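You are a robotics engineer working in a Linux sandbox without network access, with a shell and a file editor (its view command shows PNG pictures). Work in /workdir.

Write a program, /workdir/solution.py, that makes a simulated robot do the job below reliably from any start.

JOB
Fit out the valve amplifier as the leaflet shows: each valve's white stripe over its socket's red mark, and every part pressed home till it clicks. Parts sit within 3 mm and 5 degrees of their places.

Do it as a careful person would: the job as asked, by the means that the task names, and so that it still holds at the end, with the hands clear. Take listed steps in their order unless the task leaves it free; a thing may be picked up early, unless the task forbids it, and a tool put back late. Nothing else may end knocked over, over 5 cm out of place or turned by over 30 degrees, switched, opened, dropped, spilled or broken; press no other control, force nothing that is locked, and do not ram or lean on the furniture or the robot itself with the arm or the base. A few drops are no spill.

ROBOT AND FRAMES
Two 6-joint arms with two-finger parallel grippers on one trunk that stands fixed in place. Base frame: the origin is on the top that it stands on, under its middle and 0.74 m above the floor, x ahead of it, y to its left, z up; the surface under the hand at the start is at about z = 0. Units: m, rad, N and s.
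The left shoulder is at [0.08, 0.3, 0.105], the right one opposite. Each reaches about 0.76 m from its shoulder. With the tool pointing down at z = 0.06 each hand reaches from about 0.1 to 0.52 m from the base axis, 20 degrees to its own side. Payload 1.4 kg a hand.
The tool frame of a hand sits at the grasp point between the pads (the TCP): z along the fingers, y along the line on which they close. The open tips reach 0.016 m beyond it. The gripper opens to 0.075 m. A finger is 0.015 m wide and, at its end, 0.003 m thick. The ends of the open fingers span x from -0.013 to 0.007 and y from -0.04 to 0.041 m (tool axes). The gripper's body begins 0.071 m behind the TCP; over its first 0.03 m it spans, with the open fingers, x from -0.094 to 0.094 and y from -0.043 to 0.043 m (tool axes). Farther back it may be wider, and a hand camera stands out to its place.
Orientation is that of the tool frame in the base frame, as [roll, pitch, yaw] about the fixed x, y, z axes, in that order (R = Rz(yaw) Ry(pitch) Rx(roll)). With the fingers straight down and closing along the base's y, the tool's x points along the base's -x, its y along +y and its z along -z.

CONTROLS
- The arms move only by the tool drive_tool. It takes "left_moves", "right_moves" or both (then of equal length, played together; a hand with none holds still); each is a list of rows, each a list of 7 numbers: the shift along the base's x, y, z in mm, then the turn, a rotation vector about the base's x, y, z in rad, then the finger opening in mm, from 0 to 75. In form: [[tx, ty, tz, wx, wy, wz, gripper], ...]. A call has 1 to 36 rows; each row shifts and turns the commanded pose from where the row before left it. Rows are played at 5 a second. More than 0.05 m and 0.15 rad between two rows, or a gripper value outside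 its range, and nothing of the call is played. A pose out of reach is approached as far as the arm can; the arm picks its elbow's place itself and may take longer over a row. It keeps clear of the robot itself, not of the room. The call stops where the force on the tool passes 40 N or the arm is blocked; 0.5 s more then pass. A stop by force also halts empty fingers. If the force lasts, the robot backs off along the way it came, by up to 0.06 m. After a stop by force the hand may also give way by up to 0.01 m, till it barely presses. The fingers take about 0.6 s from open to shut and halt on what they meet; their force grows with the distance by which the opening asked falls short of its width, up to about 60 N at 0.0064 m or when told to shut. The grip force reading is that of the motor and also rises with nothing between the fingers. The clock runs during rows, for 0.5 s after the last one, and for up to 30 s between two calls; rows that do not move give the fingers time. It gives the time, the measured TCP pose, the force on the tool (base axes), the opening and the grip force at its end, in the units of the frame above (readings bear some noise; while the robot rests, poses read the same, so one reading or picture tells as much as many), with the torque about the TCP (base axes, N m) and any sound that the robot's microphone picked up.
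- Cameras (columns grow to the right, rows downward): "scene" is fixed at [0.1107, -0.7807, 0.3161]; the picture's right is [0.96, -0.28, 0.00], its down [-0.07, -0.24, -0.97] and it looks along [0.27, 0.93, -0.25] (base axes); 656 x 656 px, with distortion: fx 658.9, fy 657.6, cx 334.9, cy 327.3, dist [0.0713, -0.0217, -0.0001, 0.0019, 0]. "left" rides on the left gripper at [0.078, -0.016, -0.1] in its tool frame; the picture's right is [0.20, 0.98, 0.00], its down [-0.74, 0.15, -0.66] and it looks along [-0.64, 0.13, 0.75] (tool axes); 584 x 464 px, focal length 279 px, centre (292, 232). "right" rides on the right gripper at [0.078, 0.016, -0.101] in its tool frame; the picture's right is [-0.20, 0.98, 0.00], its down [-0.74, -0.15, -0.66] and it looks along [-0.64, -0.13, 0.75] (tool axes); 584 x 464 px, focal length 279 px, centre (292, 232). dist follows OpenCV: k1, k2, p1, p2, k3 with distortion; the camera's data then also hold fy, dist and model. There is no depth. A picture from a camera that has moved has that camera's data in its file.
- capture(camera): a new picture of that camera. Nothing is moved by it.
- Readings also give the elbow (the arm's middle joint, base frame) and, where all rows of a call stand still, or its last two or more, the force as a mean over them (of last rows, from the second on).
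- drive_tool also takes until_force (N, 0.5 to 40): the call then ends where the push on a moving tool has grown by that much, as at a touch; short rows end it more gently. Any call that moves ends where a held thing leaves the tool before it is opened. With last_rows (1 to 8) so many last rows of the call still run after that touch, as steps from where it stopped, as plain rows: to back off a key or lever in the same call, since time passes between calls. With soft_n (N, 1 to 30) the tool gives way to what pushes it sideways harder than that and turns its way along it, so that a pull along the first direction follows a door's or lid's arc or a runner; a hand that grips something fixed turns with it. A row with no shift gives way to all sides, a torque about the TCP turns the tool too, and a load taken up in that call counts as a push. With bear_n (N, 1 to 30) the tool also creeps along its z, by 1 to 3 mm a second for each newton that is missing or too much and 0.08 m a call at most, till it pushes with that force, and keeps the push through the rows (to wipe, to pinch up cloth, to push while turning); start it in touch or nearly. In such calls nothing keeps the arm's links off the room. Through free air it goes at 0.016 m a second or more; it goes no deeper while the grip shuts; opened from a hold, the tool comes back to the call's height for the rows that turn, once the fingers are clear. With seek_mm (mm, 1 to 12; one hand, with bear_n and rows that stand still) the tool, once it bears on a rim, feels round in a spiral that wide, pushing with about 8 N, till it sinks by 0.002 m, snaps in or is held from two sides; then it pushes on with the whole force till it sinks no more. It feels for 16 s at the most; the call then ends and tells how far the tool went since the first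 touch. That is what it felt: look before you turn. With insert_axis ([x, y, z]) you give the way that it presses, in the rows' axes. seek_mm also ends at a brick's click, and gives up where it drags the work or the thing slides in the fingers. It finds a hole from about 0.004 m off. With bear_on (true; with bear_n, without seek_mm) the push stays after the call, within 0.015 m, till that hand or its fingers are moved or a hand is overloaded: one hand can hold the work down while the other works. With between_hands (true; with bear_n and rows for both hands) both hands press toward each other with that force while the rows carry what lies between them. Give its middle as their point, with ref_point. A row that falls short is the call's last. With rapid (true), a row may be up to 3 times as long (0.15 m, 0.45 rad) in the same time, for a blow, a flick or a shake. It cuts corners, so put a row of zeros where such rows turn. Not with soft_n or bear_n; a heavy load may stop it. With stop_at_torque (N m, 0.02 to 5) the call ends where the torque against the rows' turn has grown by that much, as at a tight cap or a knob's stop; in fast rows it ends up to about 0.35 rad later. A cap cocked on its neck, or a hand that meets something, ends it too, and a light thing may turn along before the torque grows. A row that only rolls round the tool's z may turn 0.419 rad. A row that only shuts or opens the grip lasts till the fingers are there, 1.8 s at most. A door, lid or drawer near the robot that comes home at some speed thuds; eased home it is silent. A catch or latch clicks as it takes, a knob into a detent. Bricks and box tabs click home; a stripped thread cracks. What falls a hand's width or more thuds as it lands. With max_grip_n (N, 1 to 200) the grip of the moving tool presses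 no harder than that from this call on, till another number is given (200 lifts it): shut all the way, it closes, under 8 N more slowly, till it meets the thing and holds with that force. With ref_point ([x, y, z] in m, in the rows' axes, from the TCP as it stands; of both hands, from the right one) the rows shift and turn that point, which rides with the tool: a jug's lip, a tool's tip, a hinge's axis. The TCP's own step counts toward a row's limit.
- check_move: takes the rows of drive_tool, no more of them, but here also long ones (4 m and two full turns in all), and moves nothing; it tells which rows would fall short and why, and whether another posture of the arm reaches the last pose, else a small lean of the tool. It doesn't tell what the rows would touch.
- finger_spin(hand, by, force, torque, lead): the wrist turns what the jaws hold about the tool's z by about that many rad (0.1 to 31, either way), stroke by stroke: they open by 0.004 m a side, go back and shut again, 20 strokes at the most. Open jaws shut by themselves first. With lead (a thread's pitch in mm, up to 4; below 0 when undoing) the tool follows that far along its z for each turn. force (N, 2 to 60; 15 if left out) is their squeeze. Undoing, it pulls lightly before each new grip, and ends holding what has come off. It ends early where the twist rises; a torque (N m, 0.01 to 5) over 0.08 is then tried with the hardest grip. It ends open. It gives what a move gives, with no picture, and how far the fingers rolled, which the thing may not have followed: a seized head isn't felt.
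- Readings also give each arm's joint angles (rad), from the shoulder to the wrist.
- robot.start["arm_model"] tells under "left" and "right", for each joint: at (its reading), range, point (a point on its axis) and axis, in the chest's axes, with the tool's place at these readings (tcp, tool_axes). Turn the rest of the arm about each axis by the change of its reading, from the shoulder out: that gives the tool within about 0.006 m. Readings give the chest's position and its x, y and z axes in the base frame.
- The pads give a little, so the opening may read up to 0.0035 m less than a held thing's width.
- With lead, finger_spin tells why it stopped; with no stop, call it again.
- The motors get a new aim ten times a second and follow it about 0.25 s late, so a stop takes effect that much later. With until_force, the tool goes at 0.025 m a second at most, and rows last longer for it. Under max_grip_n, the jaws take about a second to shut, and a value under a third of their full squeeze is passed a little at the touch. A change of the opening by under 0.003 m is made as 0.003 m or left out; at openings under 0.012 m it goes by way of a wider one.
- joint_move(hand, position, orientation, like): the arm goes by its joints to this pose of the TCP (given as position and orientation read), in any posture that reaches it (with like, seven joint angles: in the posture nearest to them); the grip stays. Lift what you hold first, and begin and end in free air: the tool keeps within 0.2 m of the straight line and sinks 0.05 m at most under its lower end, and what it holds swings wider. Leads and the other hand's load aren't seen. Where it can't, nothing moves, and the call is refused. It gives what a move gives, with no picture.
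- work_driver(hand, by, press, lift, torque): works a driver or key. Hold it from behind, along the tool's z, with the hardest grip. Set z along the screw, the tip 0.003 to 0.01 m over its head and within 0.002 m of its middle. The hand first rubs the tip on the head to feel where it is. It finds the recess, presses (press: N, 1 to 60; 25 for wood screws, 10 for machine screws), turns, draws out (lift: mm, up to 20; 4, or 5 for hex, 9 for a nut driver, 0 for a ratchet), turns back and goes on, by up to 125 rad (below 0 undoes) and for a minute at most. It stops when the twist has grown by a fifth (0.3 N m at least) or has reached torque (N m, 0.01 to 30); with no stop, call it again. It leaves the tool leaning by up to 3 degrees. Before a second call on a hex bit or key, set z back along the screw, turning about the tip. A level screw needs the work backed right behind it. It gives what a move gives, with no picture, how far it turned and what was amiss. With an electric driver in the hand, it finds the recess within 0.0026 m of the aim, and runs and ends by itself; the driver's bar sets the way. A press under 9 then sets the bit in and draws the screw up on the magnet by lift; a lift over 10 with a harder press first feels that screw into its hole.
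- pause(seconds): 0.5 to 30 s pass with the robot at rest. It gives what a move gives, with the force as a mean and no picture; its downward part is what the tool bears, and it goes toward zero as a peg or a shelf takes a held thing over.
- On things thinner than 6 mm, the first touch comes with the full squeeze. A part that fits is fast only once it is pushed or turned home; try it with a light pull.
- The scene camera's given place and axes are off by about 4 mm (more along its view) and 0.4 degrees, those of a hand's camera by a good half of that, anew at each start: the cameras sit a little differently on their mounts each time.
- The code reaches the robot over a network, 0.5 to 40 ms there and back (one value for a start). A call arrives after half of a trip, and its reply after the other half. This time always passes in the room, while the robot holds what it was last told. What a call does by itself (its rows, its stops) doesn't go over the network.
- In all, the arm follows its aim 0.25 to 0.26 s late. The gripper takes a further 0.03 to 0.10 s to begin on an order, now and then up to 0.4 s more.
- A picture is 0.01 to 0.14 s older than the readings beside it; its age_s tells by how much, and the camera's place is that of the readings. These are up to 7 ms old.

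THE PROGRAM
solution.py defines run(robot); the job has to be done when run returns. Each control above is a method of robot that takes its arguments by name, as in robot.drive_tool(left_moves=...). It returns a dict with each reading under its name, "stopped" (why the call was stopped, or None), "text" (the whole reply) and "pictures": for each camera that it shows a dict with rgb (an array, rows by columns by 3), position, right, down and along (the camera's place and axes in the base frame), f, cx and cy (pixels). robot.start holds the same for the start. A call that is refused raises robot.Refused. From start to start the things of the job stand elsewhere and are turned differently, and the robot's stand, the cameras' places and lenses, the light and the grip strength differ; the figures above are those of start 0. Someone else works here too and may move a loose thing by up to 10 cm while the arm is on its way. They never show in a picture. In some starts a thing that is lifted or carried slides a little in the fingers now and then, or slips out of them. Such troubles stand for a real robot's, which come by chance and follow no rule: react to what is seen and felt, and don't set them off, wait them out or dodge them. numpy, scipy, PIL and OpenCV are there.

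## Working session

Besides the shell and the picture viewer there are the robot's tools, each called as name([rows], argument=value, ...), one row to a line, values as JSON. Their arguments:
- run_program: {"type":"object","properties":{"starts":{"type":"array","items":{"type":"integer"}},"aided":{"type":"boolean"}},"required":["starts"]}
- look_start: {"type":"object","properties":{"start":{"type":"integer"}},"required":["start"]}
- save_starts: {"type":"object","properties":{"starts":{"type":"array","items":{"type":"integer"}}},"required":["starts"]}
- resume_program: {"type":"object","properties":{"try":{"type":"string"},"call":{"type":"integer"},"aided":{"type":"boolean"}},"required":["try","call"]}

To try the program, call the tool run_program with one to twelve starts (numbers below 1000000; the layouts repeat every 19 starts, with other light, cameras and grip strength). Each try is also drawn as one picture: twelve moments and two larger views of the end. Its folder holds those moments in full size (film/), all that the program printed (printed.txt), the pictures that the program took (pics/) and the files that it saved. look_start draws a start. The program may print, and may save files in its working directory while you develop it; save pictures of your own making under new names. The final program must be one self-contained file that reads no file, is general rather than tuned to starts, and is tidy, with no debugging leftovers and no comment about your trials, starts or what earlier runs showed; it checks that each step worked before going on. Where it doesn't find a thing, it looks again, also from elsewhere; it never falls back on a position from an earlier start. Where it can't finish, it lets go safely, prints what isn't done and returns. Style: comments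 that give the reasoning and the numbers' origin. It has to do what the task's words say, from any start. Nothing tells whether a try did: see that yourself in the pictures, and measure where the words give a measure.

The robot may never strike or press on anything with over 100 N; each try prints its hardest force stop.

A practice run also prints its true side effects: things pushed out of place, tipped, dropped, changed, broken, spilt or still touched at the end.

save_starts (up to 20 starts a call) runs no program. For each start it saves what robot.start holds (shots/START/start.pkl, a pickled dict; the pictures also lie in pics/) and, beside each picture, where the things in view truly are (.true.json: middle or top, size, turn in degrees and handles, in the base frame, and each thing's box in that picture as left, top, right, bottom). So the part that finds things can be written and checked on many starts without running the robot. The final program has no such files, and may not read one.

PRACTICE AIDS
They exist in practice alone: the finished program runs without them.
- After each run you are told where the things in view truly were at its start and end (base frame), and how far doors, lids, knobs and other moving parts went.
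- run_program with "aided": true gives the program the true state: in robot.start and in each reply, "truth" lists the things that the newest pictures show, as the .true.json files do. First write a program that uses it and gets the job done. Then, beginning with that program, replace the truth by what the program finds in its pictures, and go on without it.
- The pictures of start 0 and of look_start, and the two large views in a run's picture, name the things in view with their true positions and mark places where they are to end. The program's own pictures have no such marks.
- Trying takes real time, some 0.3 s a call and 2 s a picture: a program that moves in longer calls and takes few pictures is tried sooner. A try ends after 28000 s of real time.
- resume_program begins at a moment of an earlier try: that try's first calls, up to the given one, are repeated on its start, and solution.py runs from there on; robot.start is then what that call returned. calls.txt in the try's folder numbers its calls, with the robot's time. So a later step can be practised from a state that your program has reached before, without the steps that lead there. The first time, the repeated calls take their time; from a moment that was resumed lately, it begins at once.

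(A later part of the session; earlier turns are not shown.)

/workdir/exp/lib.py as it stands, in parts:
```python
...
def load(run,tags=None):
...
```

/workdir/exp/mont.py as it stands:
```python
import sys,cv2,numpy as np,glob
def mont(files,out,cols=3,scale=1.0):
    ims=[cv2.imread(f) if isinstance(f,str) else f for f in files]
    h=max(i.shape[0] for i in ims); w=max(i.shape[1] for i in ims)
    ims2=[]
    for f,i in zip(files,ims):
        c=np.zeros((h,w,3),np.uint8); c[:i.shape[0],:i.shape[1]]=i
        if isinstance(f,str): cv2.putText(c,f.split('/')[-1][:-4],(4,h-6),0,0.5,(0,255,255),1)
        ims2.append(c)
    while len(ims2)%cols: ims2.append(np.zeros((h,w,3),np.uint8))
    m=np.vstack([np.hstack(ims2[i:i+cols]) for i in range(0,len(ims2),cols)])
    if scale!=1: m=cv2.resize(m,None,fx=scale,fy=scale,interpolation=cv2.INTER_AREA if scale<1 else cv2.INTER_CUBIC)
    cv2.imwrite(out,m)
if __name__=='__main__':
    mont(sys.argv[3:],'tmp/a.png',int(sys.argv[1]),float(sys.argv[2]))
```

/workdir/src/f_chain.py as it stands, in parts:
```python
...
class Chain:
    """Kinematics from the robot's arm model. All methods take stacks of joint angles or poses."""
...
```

```bash
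cd /workdir && sed -n "509,606p" runs/042_start212/log.txt | grep -v "see #.* \(small\|shield\)" | cut -c1-260
```

```text
===== second guard t=687
== take left cost 1.6 tilt 60 heading 310 put 290
  #309 r 16 [ 266.8 -397.3  265.6] F [0.8 0.1 0.1] w0.0 
  #310 l 3 [384.   79.3 214.7] F [-0.9 -0.2  0.4] w71.2 
  #311 l 13 [ 459.8 -180.1  185.4] F [-1.9  1.6  0. ] w71.2 
  #312 l 4 [ 458.8 -181.7  158.1] F [ 0.7 -1.4  0.8] w71.2 
  see #313 l guard 0.53 114  sur [ 0.3 -1.6  2.5 -0.6 -0.1  0. ] [ 460.7 -179.1    4.9] y-0.0 l0.3 | T [ 463. -179.    4.] -92.0 0
  #314 l 2 [ 459.2 -183.2  156.4] F [0.6 0.4 0.1] w71.2 
  #315 l 2 [ 458.6 -184.   155.3] F [0.3 0.5 0. ] w71.2 
  #316 l 5 [ 457.7 -185.   114.1] F [0.  0.  0.2] w71.2 
  see #317 l guard 0.46 107  sur [-0.1  0.8  1.3  0.2 -0.2  0. ] [ 460.5 -179.     5.1] y0.0 l0.3 | T [ 463. -179.    4.] -92.0 0
  #318 l 3 [ 457.3 -184.   104.8] F [-0.1  0.3  0.2] w71.2 
  #319 l 2 [ 456.6 -183.9  103.1] F [-0.2  1.5 -0.4] w71.2 
  #320 l 2 [ 456.6 -184.   103.1] F [ 0.1  2.  -0.5] w71.2 
  #321 l 2 [ 456.7 -184.   103.1] F [ 0.8 -0.4  0.2] w71.2 
  #322 l 2 [ 456.6 -184.4  100.6] F [-2.4  3.4  0.4] w71.2 
  #323 l 2 [ 456.9 -184.1  100.3] F [0.1 0.2 0.5] w47.5 
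  #324 l 4 [ 456.  -181.7  113.5] F [-1.5 -0.8 -1.3] w47.5 
  see #325 l guard 0.37 77  sur [-0.7 -0.6  0.8 -0.1  0.7 -0.6] rel [-379.2 -120.1  -26.7] y-80.8 l1.6 T [-378.7 -122.9  -30. ] y-173 l2
  #326 l 3 [ 456.  -180.4  125.3] F [-1.5  2.8 -1.3] w47.5 
  #327 l 17 [406.9 212.9 271.1] F [ 0.5 -1.   0.7] w47.5 
  #328 r 19 [408.5  23.4 183.5] F [-0.8 -1.8 -1. ] w0.0 
  see #329 l guard 0.51 106  sur [ 0.  -0.3  0.1 -0.2 -0.   0. ] rel [ -4.   -0.7 134.2] y-21.6 l0.4 T [ -4.5   1.  133. ] y-113 l0
  see #330 r amplifier 0.73 199  sur [-0.1  1.2  0.3  0.3  0.2  0.2] [388.1 153.2   0.1] y80.3 l0.2 | T [391. 152.   0.] 80.0 0
  see #330 r large val 0.68 48  sur [ 0.3  0.  -0.4  0.  -0.5 -0. ] [380.8  85.5  62.5] y79.8 l0.4 | T [384.  84.  48.] 80.0 0
  see #330 r large val 0.60 61  sur [ 0.9 -0.3 -0.2 -0.4 -0.4  0. ] [403.8 219.5  62.3] y82.4 l0.2 | T [407. 219.  48.] 80.0 0
  see #330 r guard 0.66 244  sur [ 0.2  0.1  0.8  0.1 -0.8  1.3] [380.9  85.6  46.2] y30.7 l0.6 | T [384.  85.  46.] -65.0 0
  see #330 r guard 0.30 45 BAD sur [ 0.6  1.6 -1.2  0.4 -0.1 -4.8] rel [ -4.   -0.7 134.2] y-21.6 l0.4 T [ -4.5   1.  133. ] y-113 l0
  #331 l 3 [405.4 215.  252.3] F [ 0.6 -0.4  1. ] w47.5 
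  #332 l 2 [405.6 215.4 252.4] F [ 0.4 -0.4 -0.4] w47.5 
  #333 l 2 [405.7 216.  252.7] F [-0.9 -1.4 -1.4] w47.5 
  #334 l 2 [406.  215.8 254.4] F [ 0.2 -0.9 -0.1] w47.5 
  #335 l 2 [406.6 217.1 254.4] F [-2.   1.  -3.2] w47.5 
  #336 l 18 [405.1 217.9 159.9] F [ 0.  -0.9  0.5] w47.5 
  see #337 l amplifier 0.89 41  sur [ 0.3 -0.8  0.7  0.2 -0.2  0.2] [388.2 153.2   0.1] y80.3 l0.2 | T [391. 152.   0.] 80.0 0
  see #337 l large val 0.55 64  sur [ 0.1 -0.4  0.3  0.2  0.2 -0. ] [404.  219.5  62.4] y82.4 l0.1 | T [407. 219.  48.] 80.0 0
  see #337 l guard 0.34 52  sur [ 1.5 -0.4 -0.8  1.   0.3  0. ] rel [ 0.8  1.6 22. ] y-20.7 l0.2 T [ 0.4  1.8 22. ] y-113 l0
  see #338 r amplifier 0.72 189  sur [-0.6  0.   0.   0.3  0.3 -0. ] [388.2 153.2   0.1] y80.3 l0.2 | T [391. 152.   0.] 80.0 0
  see #338 r large val 0.69 48  sur [ 0.3 -0.2 -0.7 -0.3 -0.2  0. ] [380.9  85.5  62.5] y79.7 l0.4 | T [384.  84.  48.] 80.0 0
  see #338 r large val 0.29 15 BAD sur [ 1.2 -0.1 -0.4  0.2 -0.3  0. ] [404.  219.5  62.4] y82.4 l0.1 | T [407. 219.  48.] 80.0 0
  see #338 r guard 0.67 246  sur [-0.1 -0.2  0.6  0.  -0.1 -0. ] [381.   85.7  46.3] y30.6 l0.6 | T [384.  85.  46.] -65.0 0
  see #338 r guard 0.45 80  sur [ 0.4  0.1 -1.3 -0.4 -0.4  0. ] rel [ 0.7  1.7 21.6] y-20.7 l0.3 T [ 0.2  2.8 21. ] y-113 l0
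  #339 l 10 [405.8 217.3 153. ] F [ 1.  -0.4  0.8] w47.5 
  #340 l 6 [399.6 217.4 138.8] F [ 2.2 -0.9  1.6] w47.5 
  #341 l 5 [401.8 217.5 135.5] F [ 0.1 -0.3 11.7] w47.3 
   in [-1.   7.2 -2.2] y-21.4 l1.6 depth 18.2
  #342 l 5 [401.9 217.9 130.7] F [ 0.7 -0.8 15.3] w47.3 
  #343 l 5 [407.4 215.9 136.4] F [ 2.4 -1.9 18.7] w47.5 {'stopped': 'stopped in row 5 (left hand): the arm was blocked; the commanded pose is now the measured one', 'heard': 'snap', 'stopped in row 5 (left hand)': 'the arm was blocked; the commanded pose is no
  #344 l 9 [407.4 217.4 136.3] F [-2.   0.5 -0.8] w47.5 
  #345 l 3 [407.3 216.2 136.2] F [-1.3  1.1  1.2] w47.5 
  #346 l 2 [403.7 216.5 129.1] F [-0.4  0.2  0.5] w58.4 
  #347 l 6 [400.4 220.  172.7] F [ 1.3 -0.6 -2.7] w58.4 
===== balance knob t=748
== take left cost 2.1 tilt 5 heading 0 put 260
  #348 r 19 [ 266.2 -399.1  267.5] F [0.5 0.4 1.4] w0.0 
  #349 l 5 [396.6 218.4 205. ] F [ 0.  -0.6 -2. ] w46.6 {'heard': 'pop'}
  #350 l 14 [411.7 273.6 206.4] F [-0.6 -9.3  4.2] w38.0 {'stopped': 'stopped in row 10 (left hand): the held thing left the tool; the commanded pose is now the measured one', 'stopped in row 10 (left hand)': 'the held thing left the tool; the commanded pose i
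== TROUBLE ('the left arm stopped: stopped in row 10 (left hand): the held thing left the tool; the commanded pose is now the measured one',) ['run', 'fit_part', 'take', 'travel', 'follow', 'move']
  #351 l 12 [260.8 457.9 249.6] F [-0.7 -0.9 -2.6] w37.4 
  #352 l 17 [292.7 133.  184.5] F [-0.4  0.2 -0.5] w0.0 
  see #353 l amplifier 0.70 256  sur [15.4 -7.6 -0.8  0.2 -0.1  6.3] [388.5 153.6   0.2] y80.4 l0.2 | T [403. 165.   0.] 87.0 0
  evid brass  1 0.07 [451. 373.] rival 0.05
  #354 l 19 [ 99.1 141.8 192. ] F [ 0.3 -1.1  1. ] w0.0 
  see #355 l amplifier 0.14 15 BAD sur [ 4.7 -1.6 -2.9  0.1 -0.5  0.5] [388.5 153.6   0.2] y80.4 l0.2 | T [403. 165.   0.] 87.0 0
  evid brass  2 0.07 [451. 373.] rival 0.05
  #356 l 10 [ 57.6   4.9 189.1] F [-1.1  3.1 -2.4] w0.0 
  evid brass  3 0.07 [ 205. -215.] rival 0.07
  #358 l 22 [287.  460.  271.9] F [ 1.1 -0.7 -0.1] w0.0 
  #359 r 9 [ 260.7 -273.8  193.5] F [1.2 0.4 2.5] w0.0 
  evid brass  4 0.07 [ 205. -215.] rival 0.07
  #361 l 7 [280.4 443.2 273.2] F [-0.3  0.2  0.3] w0.0 
  #362 r 25 [ 81.5  14.8 196.1] F [ 0.  -0.8 -0.6] w0.0 
  evid brass  5 0.10 [229. 397.] rival 0.07
  #364 r 26 [ 268.6 -398.7  266.5] F [ 0.3  0.  -1.5] w0.0 
  #365 l 9 [263.2 412.6 194.1] F [1.  1.  0.9] w0.0 
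  evid brass  6 0.38 [232. 397.] rival 0.07
  see #366 l brass kno 0.86 54  sur [ 2.1  4.3 -1.5 -0.1  0.  -0. ] [233.9 400.8   1.5] y-0.0 l0.0 | T [238. 399.   4.] -89.0 0
  see #363 r brass kno 0.81 51  sur [ 1.2  5.1 -2.3  0.1 -0.1  0. ] [233.9 401.1   1.2] y0.0 l0.0 | T [238. 399.   4.] -89.0 0
  evid silver 6 0.06 [ 235. -200.] rival 0.04
  #367 l 14 [252.8 404.  195.2] F [0.3 0.7 0.9] w0.0 
  see #368 l amplifier 0.18 25 BAD sur [-1.5 -2.6  2.2 -0.9 -0.1 -0.3] [388.4 153.5   0.2] y80.4 l0.2 | T [403. 165.   0.] 87.0 0
  evid silver 7 0.06 [ 235. -200.] rival 0.04
  #369 l 10 [264.3 412.7 270.1] F [0.1 1.  0.4] w0.0 
  #370 r 20 [ 80.5  14.9 200.6] F [ 0.2 -1.4  0. ] w0.0 
  see #371 r amplifier 0.65 134  sur [12.8 -8.3 -0.6  0.   0.9  4.4] [388.5 153.5   0.2] y80.5 l0.3 | T [403. 165.   0.] 87.0 0
  evid silver 8 0.06 [ 235. -200.] rival 0.04
  #372 r 20 [ 268.2 -401.1  268.9] F [-0.1  0.6 -0.1] w0.0 
  #373 l 12 [178.6 192.  196.4] F [0.2 0.6 0.7] w0.0 
  see #374 l amplifier 0.59 128 BAD sur [13.8 -7.6 -1.7  0.3 -0.4  5.6] [388.5 153.5   0.2] y80.5 l0.3 | T [403. 165.   0.] 87.0 0
  evid silver 9 0.06 [ 235. -200.] rival 0.04
  #375 l 12 [173.8 196.7 195.4] F [ 0.8 -1.   1.2] w0.0 {'left hand out of reach, approached as far as the arm can': 'row 1 (row 1: joint 4 at its end (1 is at the shoulder); short by 0.005 m and 0.017 rad)'}
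== TROUBLE ('the left arm stopped: joint 4 at its end (1 is at the shoulder)',) ['run', 'survey', 'part', 'look_at', 'park', 'travel', 'follow', 'move']
  #376 l 15 [173.4 198.6 193.8] F [-0.3 -1.3  0.8] w0.0 {'left hand out of reach, approached as far as the arm can': 'row 2 (row 2: joint 4 at its end (1 is at the shoulder); short by 0.007 m and 0.017 rad)'}
== TROUBLE ('the left arm stopped: joint 4 at its end (1 is at the shoulder)',) ['run', 'survey', 'park', 'travel', 'follow', 'move']
== cpu 221 392
```

View /workdir/runs/042_start212/film.png

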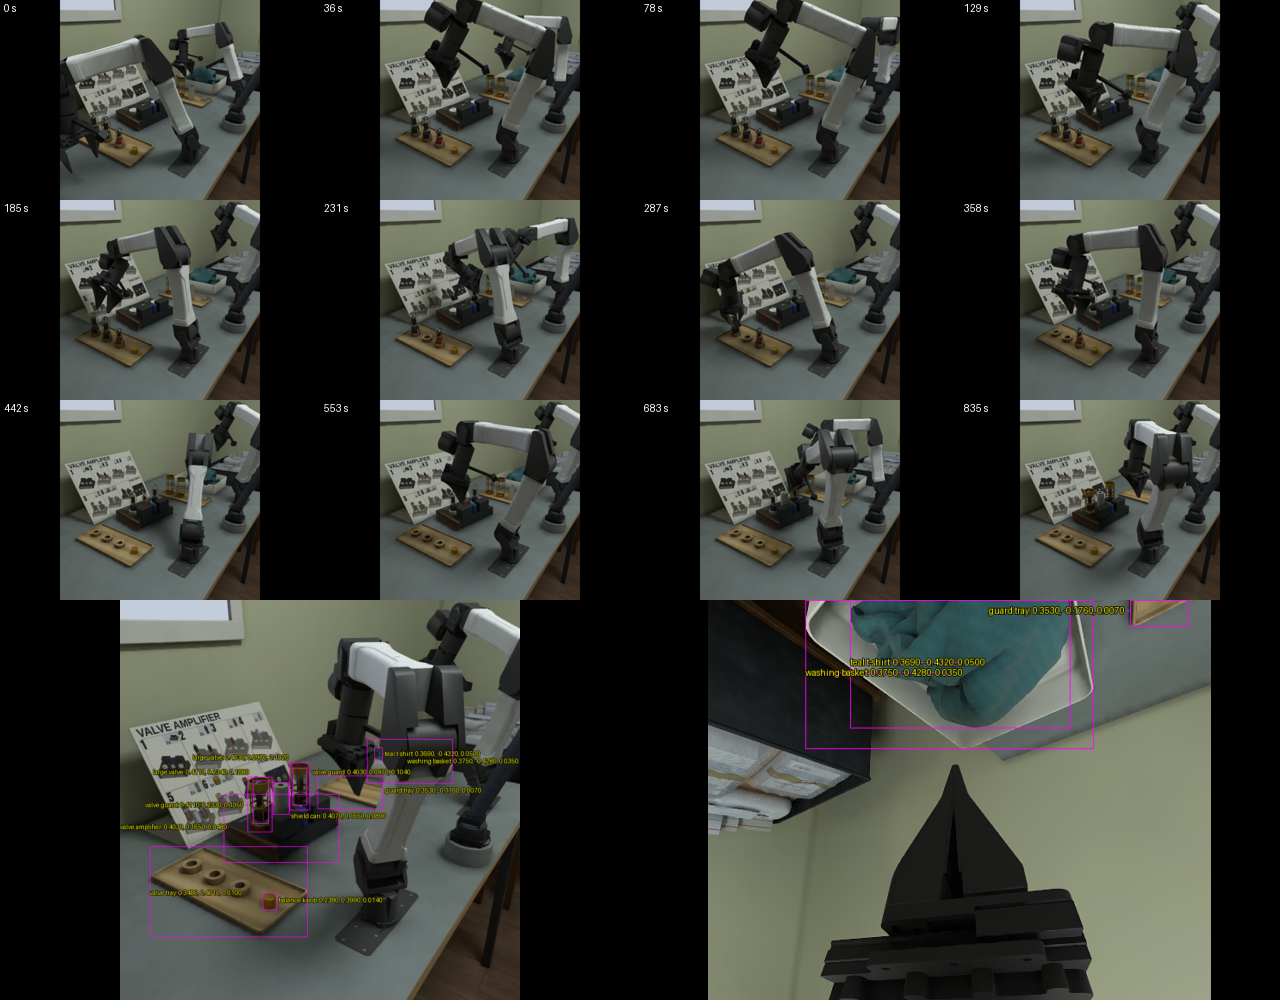

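```bash
cd /workdir && grep -l "'pop'" runs/*/log.txt; grep -oh "'heard': '[^']*'" runs/*/log.txt | sort | uniq -c; cd exp; python3 - <<'E'
from lib import *
m=pickle.load(open('/workdir/runs/042_start212/moves.pkl','rb'))
st=pickle.load(open('/workdir/shots/3/start.pkl','rb')); ch=Chain(st,'left'); print(ch.range.T, ch.real)
for n,k,r in m[-16:]:
    if 'left_moves' in k: print(len(k['left_moves']),np.array(r['left_joint angles'])[ch.real], np.round(k['left_moves'][0],3))
print(m[-1][2]['text'][:600])
E
grep -v "^  evid\|^  #" ../runs/042_start1008/log.txt | grep -i "small" | cut -c1-200
```

```text
runs/042_start212/log.txt
      1 'heard': 'pop'
    492 'heard': 'snap'
[[-2.583 -1.536  0.035 -1.536  0.035 -2.059]
 [ 3.019  2.059  3.054  1.536  3.107  2.059]] [0, 1, 3, 4, 5, 6]
17 [0.695 0.052 1.52  1.395 1.848 0.627] [ 1.874  8.033 -4.568  0.026  0.026  0.016  0.   ]
19 [ 1.496 -0.604  1.99   1.321  1.696 -0.148] [-6.257  7.485 -3.615  0.036  0.013 -0.011  0.   ]
10 [ 1.632 -0.037  1.606  1.229  1.71   0.175] [-5.967  5.5   -1.04   0.002 -0.027  0.014  0.   ]
22 [-0.592 -0.166  1.415  1.344  1.592 -0.058] [ 1.734 10.578 -3.445  0.017 -0.028  0.025  0.   ]
7 [-0.565 -0.213  1.443  1.363  1.58  -0.028] [ 2.983  7.31  -0.244  0.011  0.003  0.004  0.   ]
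9 [-0.52  -0.159  1.677  1.414  1.676  0.501] [ 4.455 11.04  -1.689  0.01   0.01   0.019  0.   ]
14 [-0.508 -0.429  1.899  1.216  1.435 -0.473] [ 3.876  6.862  0.355 -0.017  0.019 -0.018  0.   ]
10 [-0.508 -0.293  1.503  1.408  1.569  0.016] [ 1.801  4.045  1.359  0.017 -0.02   0.017  0.   ]
12 [ 0.696 -0.415  1.843  1.513  1.677  0.6  ] [ 2.809 -1.502 -4.157  0.004  0.025 -0.023  0.   ]
12 [ 0.688 -0.428  1.854  1.529  1.674  0.592] [-6.566  8.557  0.284  0.008  0.033  0.004  0.   ]
15 [ 0.677 -0.428  1.861  1.529  1.669  0.585] [-2.086  2.45  -0.113  0.003  0.009  0.001  0.   ]
time: 835.2
left_position: [0.1734, 0.1986, 0.1938]
left_orientation: [-3.123, 0.204, 3.06]
left_wrist_force: [-0.3, -1.3, 0.8]
left_moment: [0.0, -0.03, 0.0]
left_gripper_width: 0.0
left_finger_force: 23.5
left_joint angles: [0.677, -0.428, 0.0, 1.861, 1.529, 1.669, 0.585]
left_elbow: [-0.01, 0.3558, 0.3451]
left hand out of reach, approached as far as the arm can: row 2 (row 2: joint 4 at its end (1 is at the shoulder); short by 0.007 m and 0.017 rad)
right_position: [0.2682, -0.4011, 0.2689]
right_orientation: [-3.107, 0.506, 2.77]
right_wrist_force: [0.9, 0.4, 0.1]
right_moment: [0.02, 0.0
  see #22 l small val 0.56 57  sur [-0.4  4.3  2.2  1.   0.2 -0. ] [231.8 393.3  19. ] y-0.0 l0.1 | T [231. 398.   5.] -89.0 0
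  see #24 l small val 0.51 60  sur [ 0.4  1.3  0.1 -0.4 -0.  -0. ] [232.2 394.3  19. ] y-0.0 l0.0 | T [231. 398.   5.] -89.0 0
  see #13 r small val 0.49 71  sur [ 0.7  5.6 -1.6  1.   0.3  0. ] [232.2 394.5  19. ] y-0.0 l0.1 | T [231. 398.   5.] -89.0 0
  stripe #24 small 232 1.73 -90
== TROUBLE ('the stripe of a small valve is not to be seen',) ['run', 'survey', 'stripe']
```

```bash
cd /workdir && ls src exp && wc -l src/* && cat exp/build.py exp/ed.py
```

```text
exp:
armerr.py
armerr2.py
ba.py
base.py
build.py
cal_amp.py
cal_amp2.py
cal_finger.py
cal_parts.py
cal_parts2.py
calib.py
dev.py
e1.py
e2.py
e3.py
e4.py
e5.py
e6.py
e7.py
e8.py
ed.py
final_v1.py
final_v2.py
fr.py
fr2.py
fr3.py
holdana.py
holdset.py
holdtest.py
kin.py
lib.py
mont.py
ortho.py
p1.py
p2.py
p3.py
p4.py
p5.py
plot.py
rp.py
rp1.py
rp2.py
rp3.py
rp4.py
rp5.py
rp6.py
rp7.py
rp8.py
rp9.py
self1.py
self2.py
self3.py
self4.py
self5.py
self6.py
self7.py
self8.py
show.sh
sim.py
sim2.py
sim3.py
sim4.py
sim5.py
slides.py
sum.py
t1.py
t10.py
t11.py
t2.py
t3.py
t4.py
t5.py
t6.py
t7.py
t8.py
t9.py
tr1.py
tr2.py
tr3.py

src:
a_geometry.py
b_edges.py
b_maps.py
c_hand.py
d_things.py
e_belief.py
f_chain.py
g_arm.py
h_cell.py
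i_plan.py
j_grasp.py
j_views.py
k_search.py
l_task.py
m_seat.py
n_job.py
   165 src/a_geometry.py
   249 src/b_edges.py
    49 src/b_maps.py
    49 src/c_hand.py
   198 src/d_things.py
    97 src/e_belief.py
    95 src/f_chain.py
   232 src/g_arm.py
   138 src/h_cell.py
   150 src/i_plan.py
   123 src/j_grasp.py
    48 src/j_views.py
   316 src/k_search.py
   151 src/l_task.py
   147 src/m_seat.py
    96 src/n_job.py
  2303 total
import glob,sys
src=''.join(open(f).read() for f in sorted(glob.glob('/workdir/src/[a-z]_*.py')))
for f in sys.argv[1:]: src+='\n\n'+open(f).read()
open('/workdir/solution.py','w').write(src)
compile(src,'solution.py','exec')
def sub(f,a,b):
    f='/workdir/'+f; s=open(f).read(); assert s.count(a)==1,(f,a,s.count(a)); open(f,'w').write(s.replace(a,b))
def between(f,a,b,new):
    f='/workdir/'+f; s=open(f).read(); assert s.count(a)==1,(f,a,s.count(a)); i=s.index(a); j=s.index(b,i) if b else len(s); open(f,'w').write(s[:i]+new+s[j:])
```

```bash
cd /workdir && cat src/a_geometry.py src/b_edges.py src/b_maps.py src/c_hand.py
```

```text
"""Fits out the valve amplifier in the leaflet's order: valves, shield can, guards, knobs.

The arms' readings are too far off to set a pin into its hole, so everything is measured with the
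hand cameras, and each picture also calibrates the arm that took it. After a survey of the table,
each part is taken by the arm that suits it best (a valve is first turned on its stand, and another
part handed over by way of the table, where need be). It is brought over its seat while the other
hand's camera watches from the side, set in by feel, and pressed till its click is heard. Whenever
a check fails, the hands are emptied, the table is surveyed anew and the open steps are taken up
again.
"""

import math
import re
from contextlib import suppress

import cv2
import numpy as np
from scipy.spatial.transform import Rotation

MM = 0.001
DEG = math.pi / 180
UP = np.array([0.0, 0.0, 1.0])


# ---------------------------------------------------------------- geometry
# A pose is a 4 x 4 matrix that takes a thing's own coordinates to its parent's.

def pose(position=(0, 0, 0), turn=None):
    out = np.eye(4)
    out[:3, 3] = position
    if turn is not None:
        out[:3, :3] = turn
    return out


def inverse(a):
    return pose(-a[:3, :3].T @ a[:3, 3], a[:3, :3].T)


def apply(a, points):
    return np.asarray(points) @ a[:3, :3].T + a[:3, 3]


def turn_by(vector):
    return cv2.Rodrigues(np.array(vector, float))[0]


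def turn_vector(turn):
    return Rotation.from_matrix(turn).as_rotvec()


def about_z(angle):
    return turn_by([0, 0, angle])


def upright(x, y, z=0.0, yaw=0.0):
    return pose([x, y, z], about_z(yaw))


def raised(a, by):
    return pose(by * UP) @ a


def yaw_of(a):
    return math.atan2(a[1, 0] - a[0, 1], a[0, 0] + a[1, 1])


def wrap(angle):
    return (angle + math.pi) % (2 * math.pi) - math.pi


def length(v):
    return np.linalg.norm(v, axis=-1)


def unit(v):
    return v / np.maximum(length(v), 1e-12)[..., None]


def nudge(step):
    """The pose that shifts by step[:3] and turns by the rotation vector step[3:]."""
    return pose(step[:3], turn_by(step[3:]))


def step_between(a, b):
    """The step, in a's own axes, for which a @ nudge(step) is b."""
    d = inverse(a) @ b
    return np.r_[d[:3, 3], turn_vector(d[:3, :3])]


class Solid:
    """An upright cylinder (one half width) or box (two) standing on the origin of its pose."""

    def __init__(self, place, half, height):
        self.place, self.half, self.height = place, np.atleast_1d(half), height

    def moved(self, by):
        return Solid(by @ self.place, self.half, self.height)

    def middle(self):
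        return apply(self.place, self.height / 2 * UP)

    def size(self):
        """How far it reaches from its middle."""
        return math.hypot(*self.half, self.height / 2)

    def distance(self, points):
        p = (points - self.place[:3, 3]) @ self.place[:3, :3]
        rise = np.abs(p[..., 2] - self.height / 2) - self.height / 2
        if len(self.half) == 1:
            over = np.stack([np.hypot(p[..., 0], p[..., 1]) - self.half[0], rise], -1)
        else:
            over = np.concatenate([np.abs(p[..., :2]) - self.half, rise[..., None]], -1)
        return length(np.maximum(over, 0)) + np.minimum(over.max(-1), 0)

    def hides(self, eye, points):
        """Which points lie behind the solid. One on its near surface does not."""
        back = inverse(self.place)
        start = apply(back, eye)
        ray = apply(back, points) - start
        ray = np.where(np.abs(ray) < 1e-9, 1e-9, ray)
        spans = [(-start[2] / ray[:, 2], (self.height - start[2]) / ray[:, 2])]
        if len(self.half) == 1:
            a, b = (ray[:, :2] ** 2).sum(1), ray[:, :2] @ start[:2]
            root = np.sqrt(np.maximum(b * b - a * (start[:2] @ start[:2] - self.half[0] ** 2), 0))
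            spans.append(((-b - root) / a, (-b + root) / a))
        else:
            spans += [((-self.half[i] - start[i]) / ray[:, i], (self.half[i] - start[i]) / ray[:, i])
                      for i in (0, 1)]
        enter = np.maximum(np.max([np.minimum(*s) for s in spans], 0), 0)
        leave = np.minimum(np.min([np.maximum(*s) for s in spans], 0), 1)
        return (leave - enter) * length(ray) > 1.5 * MM


class Balls:
    """Something of an awkward shape, such as an arm, filled with balls."""

    def __init__(self, centres, radii):
        self.centres, self.radii = centres, radii

    def moved(self, by):
        return Balls(apply(by, self.centres), self.radii)

    def hides(self, eye, points):
        ray, ahead = points - eye, self.centres - eye
        reach = length(ray)
        along = np.clip(ahead @ (ray / reach[:, None]).T, 0, reach)
        aside = (ahead ** 2).sum(1)[:, None] - 2 * along * (ahead @ (ray / reach[:, None]).T) + along ** 2
        return (aside < self.radii[:, None] ** 2).any(0)


def cylinder(x, y, radius, low, high):
    """In millimetres, as are the other shapes of the things."""
    return Solid(upright(x * MM, y * MM, low * MM), radius * MM, (high - low) * MM)


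def box(x, y, half_x, half_y, low, high):
    return Solid(upright(x * MM, y * MM, low * MM), [half_x * MM, half_y * MM], (high - low) * MM)


def hidden(solids, eye, points):
    out = np.zeros(len(points), bool)
    for solid in solids:
        out |= solid.hides(eye, points)
    return out


# ---------------------------------------------------------------- fitting shapes to pictures
# The arms' readings are some millimetres and degrees off, but a hand's camera is rigid with its
# fingers. So whatever has to be exact is measured from that camera, by laying the known outline
# of a thing over the edges in the picture.

# What the inner side of an edge has more of than the outer side, as weights on red, green, blue.
ANY = np.zeros(3)
LIGHT = np.array([1, 1, 1]) / 3
DARK = -LIGHT
RED = np.array([1, -0.7, -0.3])
BLUE = np.array([-0.8, -0.2, 1])
YELLOW = np.array([0.6, 0.4, -1])
TEAL = np.array([-1, 0.5, 0.5])
BRASS = np.array([0.6, 0.1, -1.2])


class Outline:
    """Points on the edges of a thing as seen from an eye, in the thing's own frame.

    Each has the normal of the plane through the eye and the edge, pointing to the outer side,
    the colour of the inner side and a weight. Shapes are given in millimetres.
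    """

    def __init__(self, eye):
        self.eye, self.rows = np.asarray(eye) / MM, []

    def add(self, points, normals, colour, weight):
        n = len(points)
        self.rows.append(np.c_[points * MM, unit(normals), np.tile(colour, (n, 1)), np.full(n, weight)])

    def curve(self, points, tangents, outward, colour, weight):
        normals = np.cross(tangents, points - self.eye)
        self.add(points, normals * np.sign((normals * outward).sum(-1))[:, None], colour, weight)

    def line(self, a, b, outward, colour=ANY, weight=1.0, pitch=3.0):
        a, b = np.array(a, float), np.array(b, float)
        n = max(2, int(length(b - a) / pitch))
        self.curve(a + np.outer((np.arange(n) + 0.5) / n, b - a), b - a, outward, colour, weight)

    def ring(self, centre, radius, colour=ANY, weight=1.0, half=None, pitch=2.0):
        """A level circle; half is "near" or "far" for a rim whose other half is another edge."""
        n = max(10, int(2 * math.pi * radius / pitch))
        angle = 2 * math.pi * (np.arange(n) + 0.5) / n
        out = np.c_[np.cos(angle), np.sin(angle), np.zeros(n)]
        if half:
            facing = out @ (self.eye - centre) > radius
            out = out[facing == (half == "near")]
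        self.curve(centre + radius * out, np.cross(UP, out), out, colour, weight)

    def bore(self, low, high, radius, colour):
        """The outline of what is seen through an upright tube about the origin, from above."""
        for z, other, half in ((low, high, "far"), (high, low, "near")):
            self.ring(np.array([0.0, 0.0, z]), radius, colour, half=half)
            rim = self.rows[-1][:, :3] / MM
            passes = self.eye + (rim - self.eye) * (other - self.eye[2]) / (z - self.eye[2])
            self.rows[-1] = self.rows[-1][length(passes[:, :2]) < radius]

    def flanks(self, centre, profile, colour=ANY, weight=1.0, pitch=2.0):
        """The two sides of a turned shape, whose profile is a list of (height, radius)."""
        eye = self.eye - [*centre, 0]
        for (z0, r0), (z1, r1) in zip(profile, profile[1:]):
            n = max(1, int(math.hypot(z1 - z0, r1 - r0) / pitch))
            share = (np.arange(n) + 0.5) / n
            z, r, slope = z0 + share * (z1 - z0), r0 + share * (r1 - r0), (r1 - r0) / (z1 - z0)
            cosine = (r - slope * (z - eye[2])) / max(math.hypot(eye[0], eye[1]), 1e-6)
            seen = np.abs(cosine) < 1
            z, r = z[seen], r[seen]
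            for side in (-1, 1):
                angle = math.atan2(eye[1], eye[0]) + side * np.arccos(cosine[seen])
                c, s = np.cos(angle), np.sin(angle)
                self.add(np.c_[centre[0] + r * c, centre[1] + r * s, z],
                         np.c_[c, s, np.full(len(z), -slope)], colour, weight)

    def table(self, solids=()):
        """Rows of point, normal, colour and weight, less those behind the solids."""
        rows = np.vstack(self.rows)
        return rows[~hidden(solids, self.eye * MM, rows[:, :3])]


class Picture:
    def __init__(self, data):
        self.rgb = data["rgb"].astype(np.float32)
        self.smooth = cv2.GaussianBlur(self.rgb, (0, 0), 0.7)
        self.height, self.width = self.rgb.shape[:2]
        self.focal = np.array([data["f"], data.get("fy", data["f"])])
        self.centre = np.array([data["cx"], data["cy"]]) - 0.5
        self.bend = np.asarray(data.get("dist", [0, 0]))[:2]
        axes = Rotation.from_matrix(np.array([data["right"], data["down"], data["along"]]).T)
        self.read = pose(data["position"], axes.as_matrix())
        self.open = np.ones((self.height, self.width), np.uint8)

    def pixels(self, points):
        """Where points, given in the camera's frame, show; far outside for those behind it."""
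        depth = points[..., 2:]
        flat = np.clip(points[..., :2] / np.maximum(depth, 1e-6), -1.5, 1.5)
        r2 = (flat ** 2).sum(-1, keepdims=True)
        flat = flat * (1 + self.bend[0] * r2 + self.bend[1] * r2 ** 2)
        return np.where(depth > 0.01, flat * self.focal + self.centre, -999.0)

    def shows(self, pixels, border=4):
        x, y = np.rint(pixels[..., 0]).astype(int), np.rint(pixels[..., 1]).astype(int)
        inside = (x >= border) & (y >= border) & (x < self.width - border) & (y < self.height - border)
        return inside & (self.open[np.clip(y, 0, self.height - 1), np.clip(x, 0, self.width - 1)] > 0)

    def sample(self, pixels, image=None):
        image = self.smooth if image is None else image
        count = pixels[..., 0].size
        grid = np.zeros((-(-count // 256) * 256 + 256, 2), np.float32)
        grid[:count] = pixels.reshape(-1, 2)
        out = cv2.remap(image, grid.reshape(-1, 256, 2), None, cv2.INTER_LINEAR,
                        borderMode=cv2.BORDER_REPLICATE)
        return out.reshape(len(grid), -1)[:count].reshape(pixels.shape[:-1] + image.shape[2:])


class EdgeSearch:
    """The edges that a picture shows across an outline, within reach pixels of each of its points."""

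    STEP = 0.5

    def __init__(self, picture, table, place, reach):
        pixels = picture.pixels(apply(place, table[:, :3]))
        seen = picture.shows(pixels)
        table, self.pixels = table[seen], pixels[seen]
        self.picture, self.points, self.weight = picture, table[:, :3], table[:, 9]
        self.normals = unit((table[:, 3:6] @ place[:3, :3].T)[:, :2])
        count = int(reach / self.STEP) + 3
        self.offsets = self.STEP * np.arange(-count, count + 1)
        across = self.pixels[:, None] + self.offsets[:, None] * self.normals[:, None]
        along = (self.normals[:, ::-1] * [0.8, -0.8])[:, None]
        colours = sum(picture.sample(across + k * along) for k in (-1, 0, 1)) / 3
        fall = colours[:, :-2] - colours[:, 2:]
        keyed = (fall * table[:, None, 6:9]).sum(-1)
        free = ~table[:, 6:9].any(1)
        keyed[free] = length(fall[free]) / math.sqrt(3)
        self.offsets = self.offsets[1:-1]
        left, mid, right = keyed[:, :-2], keyed[:, 1:-1], keyed[:, 2:]
        peak = (mid > left) & (mid >= right) & picture.shows(across[:, 2:-2], 1)
        # Contrast counts against the brightness there, so that shade does not matter; it levels
        # off, so that one glaring edge does not outvote the right one.
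        contrast = np.maximum(mid / (colours[:, 2:-2].mean(-1) + 40) - 0.012, 0) * peak
        strength = contrast ** 2 / (contrast ** 2 + 0.04 ** 2) * (1 + np.minimum(contrast, 0.3))
        exact = self.offsets[1:-1] + self.STEP * (right - left) / np.maximum(2 * (2 * mid - left - right), 1e-6)
        best = np.argsort(-strength, axis=1)[:, :2 + int(reach / 2)]
        self.strength = np.take_along_axis(strength, best, 1)
        self.found = np.take_along_axis(np.clip(exact, -99, 99), best, 1)

    def shift(self, place):
        return ((self.picture.pixels(apply(place, self.points)) - self.pixels) * self.normals).sum(1)

    def pull(self, shift, blur):
        """For each point, how far off its likeliest edges lie, and how far to trust that (0 to 1)."""
        gap = self.found - shift[:, None]
        votes = self.strength * np.exp(-0.5 * (gap / blur) ** 2)
        total = votes.sum(1)
        return (votes * gap).sum(1) / np.maximum(total, 1e-9), total / (total + 0.15)

    def slopes(self, place):
        """How each point's shift grows with a nudge of the thing."""
        p = apply(place, self.points)
        flat = self.normals * self.picture.focal / p[:, 2:]
        push = np.c_[flat, -(flat * p[:, :2]).sum(1) / p[:, 2]] @ place[:3, :3]
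        return np.c_[push, np.cross(self.points, push)]

    def score(self, shift, blur):
        votes = self.strength * np.exp(-0.5 * ((self.found - shift[..., None]) / blur) ** 2)
        return np.minimum(votes.max(-1), 1) @ self.weight


class Fit:
    """A thing's pose in a camera's frame and what the edges alone tell of a nudge of it.

    found is the weight of the outline that lies on edges, share its part of all that is in view.
    """

    def __init__(self, place, information=None, drive=None, found=0.0, expected=1.0):
        self.place, self.information, self.drive = place, information, drive
        self.found, self.expected, self.share, self.good = found, expected, found / expected, False

    def holds(self, least):
        return self.share >= least and self.found >= 12


# The least share of a fit: for a thing that is known to be right there, where grey on grey leaves
# few edges; as a rule, since an outline laid on other things gets up to 0.35; and to be sure.
FAINT, PLAIN, SURE = 0.3, 0.4, 0.6

# The edges' errors are not independent, so each is counted as if it were this many pixels off.
EDGE_NOISE = 1.0


def fit_outline(picture, outline, start, spread, prior=None, blurs=(3.0, 1.5, 0.8, 0.6)):
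    """Moves a thing from start till its outline lies on the picture's edges.

    outline(eye) gives the table of edges. The prior pose (start, if none) with its covariance
    holds what the picture leaves open.
    """
    place, prior = start, start if prior is None else prior
    stiffness = np.linalg.inv(spread)
    for blur in blurs:
        search = EdgeSearch(picture, outline(inverse(place)[:3, 3]), place, 2.5 * blur + 1)
        if len(search.points) < 8:
            return Fit(start)
        for _ in range(5):
            gap, trust = search.pull(search.shift(place), blur)
            slopes = search.slopes(place)
            weight = search.weight * trust / max(EDGE_NOISE, blur) ** 2
            information, drive = slopes.T @ (weight[:, None] * slopes), slopes.T @ (weight * gap)
            step = np.linalg.solve(information + stiffness, drive + stiffness @ step_between(place, prior))
            place = place @ nudge(step)
    return Fit(place, information, drive - information @ step,
               search.score(search.shift(place), 0.8), search.weight.sum())


def search_outline(picture, outline, start, spread, tries=3):
    """Like fit_outline, for a start that may be farther off than the edges are apart.

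    Poses are drawn from the prior, scored against the edges, and the best few are fitted.
    """
    table = outline(inverse(start)[:3, 3])
    table = table[::1 + len(table) // 250]
    probe = EdgeSearch(picture, table, start, 1)
    if len(probe.points) < 8:
        return Fit(start)
    root = np.linalg.cholesky(spread)
    reach = float(np.clip(2.5 * np.median(length(probe.slopes(start) @ root)), 4, 30))
    search = EdgeSearch(picture, table, start, reach)
    slopes = search.slopes(start) @ root
    draws = np.random.default_rng(0).normal(size=(1500, 6))
    draws[0] = 0
    shifts = draws @ slopes.T
    scores = search.score(shifts, max(1.2, reach / 12)) / search.weight.sum() - 0.002 * (draws ** 2).sum(1)
    fits = []
    for _ in range(tries):
        best = int(np.argmax(scores))
        fits.append(fit_outline(picture, outline, start @ nudge(root @ draws[best]), spread, start,
                                (2.0, 1.2, 0.8, 0.6)))
        scores[np.abs(shifts - shifts[best]).mean(1) < max(1.5, reach / 10)] = -1
    return max(fits, key=lambda fit: fit.found * fit.share)


def spread_of(shift, turn, about=(0, 0, 0), axes=np.eye(3)):
    """The covariance of a nudge, from deviations in millimetres and degrees.

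    Each is one number, or three for the given axes; the turns are about the given point.
    """
    carry = np.block([[axes, np.cross(np.eye(3), about) @ axes], [np.zeros((3, 3)), axes]])
    return carry @ np.diag(np.r_[np.ones(3) * shift * MM, np.ones(3) * turn * DEG] ** 2) @ carry.T


class EdgeMaps:
    """How much more than by chance a picture has, within slack pixels, an edge of a given colour
    and direction. It scores an outline at many places at once."""

    WAYS = 16

    def __init__(self, picture, slack):
        self.picture, self.slack, self.maps = picture, slack, {}
        bright = picture.smooth.mean(-1, keepdims=True) + 40
        self.slopes = [cv2.Sobel(picture.smooth, cv2.CV_32F, i, 1 - i) / (8 * bright) for i in (1, 0)]

    def of(self, colour):
        if colour not in self.maps:
            if any(colour):
                x, y = (slope @ np.float32(colour) for slope in self.slopes)
                contrast, angle, period = np.hypot(x, y), np.arctan2(-y, -x), 2 * math.pi
            else:
                xx, xy, yy = ((self.slopes[i] * self.slopes[k]).mean(-1) for i, k in ((0, 0), (0, 1), (1, 1)))
                contrast, angle, period = np.sqrt(xx + yy), np.arctan2(2 * xy, xx - yy) / 2, math.pi
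            # On a plain table a faint edge tells as much as a strong one does amid clutter.
            usual = 0.006 + cv2.blur(contrast, (10 * self.slack + 1,) * 2)
            strength = self.picture.open * contrast ** 3 / (contrast ** 3 + usual ** 3)
            disc = cv2.getStructuringElement(cv2.MORPH_ELLIPSE, (2 * self.slack + 1,) * 2)
            layers = []
            for way in np.arange(self.WAYS) * 2 * math.pi / self.WAYS:
                aligned = np.abs((angle - way + period / 2) % period - period / 2) < 20 * DEG
                near = cv2.dilate(np.float32(strength * aligned), disc)
                layers.append(np.int8(100 * (near - cv2.blur(near, (10 * self.slack + 1,) * 2))))
            self.maps[colour] = np.array(layers)
        return self.maps[colour]

    def at(self, points, normals, colour):
        """How much of such an edge there is at points of the camera's frame, and which of them show."""
        pixels = self.picture.pixels(points)
        shows = self.picture.shows(pixels)
        x, y = (np.rint(pixels[..., i] * shows).astype(int) for i in (0, 1))
        ways = np.rint(np.arctan2(normals[..., 1], normals[..., 0]) * self.WAYS / (2 * math.pi)).astype(int)
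        return np.array([self.of(colour)[ways % self.WAYS, y, x] * shows / 100, shows])

    def score(self, table, place, shifts):
        """For each shift of the thing, in the camera's axes: the weight on edges, and that in view."""
        out = np.zeros((2, len(shifts)))
        for colour in set(map(tuple, table[:, 6:9])):
            rows = table[(table[:, 6:9] == colour).all(1)]
            points = np.float32(apply(place, rows[:, :3])) + np.float32(shifts)[:, None]
            out += self.at(points, rows[:, 3:6] @ place[:3, :3].T, colour) @ rows[:, 9]
        return out


# ---------------------------------------------------------------- the hand's shape
# In tool axes and millimetres, from square-on pictures of the gripper. A finger is a wedge: its
# edge on the camera's side is straight, the other sweeps back to the body.
# Rows: z, least x, greatest x, thickness.
FINGER = np.array([[16, -5, 7, 3], [0, -21, 8, 7], [-20, -39, 9, 12], [-40, -62, 9, 20],
                   [-51, -94, 10, 27], [-66, -94, 10, 27]], float)
BODY = (-94, 8, 47, -92, -64)


def finger_corners(side, opening, slices=FINGER):
    inner = opening / MM / 2
    return MM * np.array([[x, side * (inner + out), z] for z, low, high, thick in slices
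                          for x in (low, high) for out in (0, thick)])


def mask_own_hand(picture, camera_in_tool, opening, margin=5):
    """Marks the part of a hand camera's picture that the gripper itself fills."""
    low, high, half, back, front = BODY
    body = MM * np.array([[x, y, z] for x in (low, high) for y in (-half - 8, half + 8) for z in (back - 20, front)])
    pieces = [body] + [finger_corners(side, opening, FINGER[i:i + 2])
                       for side in (-1, 1) for i in range(len(FINGER) - 1)]
    filled = np.zeros_like(picture.open)
    for piece in pieces:
        pixels = picture.pixels(apply(inverse(camera_in_tool), piece))
        cv2.fillConvexPoly(filled, cv2.convexHull(np.rint(pixels).astype(np.int32)), 1)
    picture.open = 1 - cv2.dilate(filled, cv2.getStructuringElement(cv2.MORPH_ELLIPSE, (2 * margin + 1,) * 2))


def finger_balls(opening):
    """Rows of centre and radius of balls that fill both fingers."""
    rows, z = [], FINGER[0, 0] - 2
    while z > FINGER[-1, 0]:
        low, high, thick = (np.interp(-z, -FINGER[:, 0], FINGER[:, i]) for i in (1, 2, 3))
        radius = max(thick / 2, 2.5)
        for x in np.linspace(low + 0.7 * radius, high - 0.7 * radius, 2 + int((high - low) / radius / 2.2)):
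            rows += [[x, side * (opening / MM / 2 + thick / 2), z, radius] for side in (-1, 1)]
        z -= 1.4 * radius
    return MM * np.array(rows)


def palm_balls(camera):
    """The same for the gripper's body, its motor, and the camera on its stalk."""
    rows = [[x, y, -78, 16] for x in np.linspace(-82, -4, 5) for y in np.linspace(-35, 35, 4)]
    rows += [[-82, 0, -100, 16]] + [[-44, 0, z, 32] for z in (-110, -135, -160, -185)]
    eye = camera / MM + [7, 0, -6]
    rows += [[*eye, 18]] + [[*(eye + share * ([-14, 0, -120] - eye)), 8] for share in np.linspace(0.2, 1, 6)]
    return MM * np.array(rows)
```

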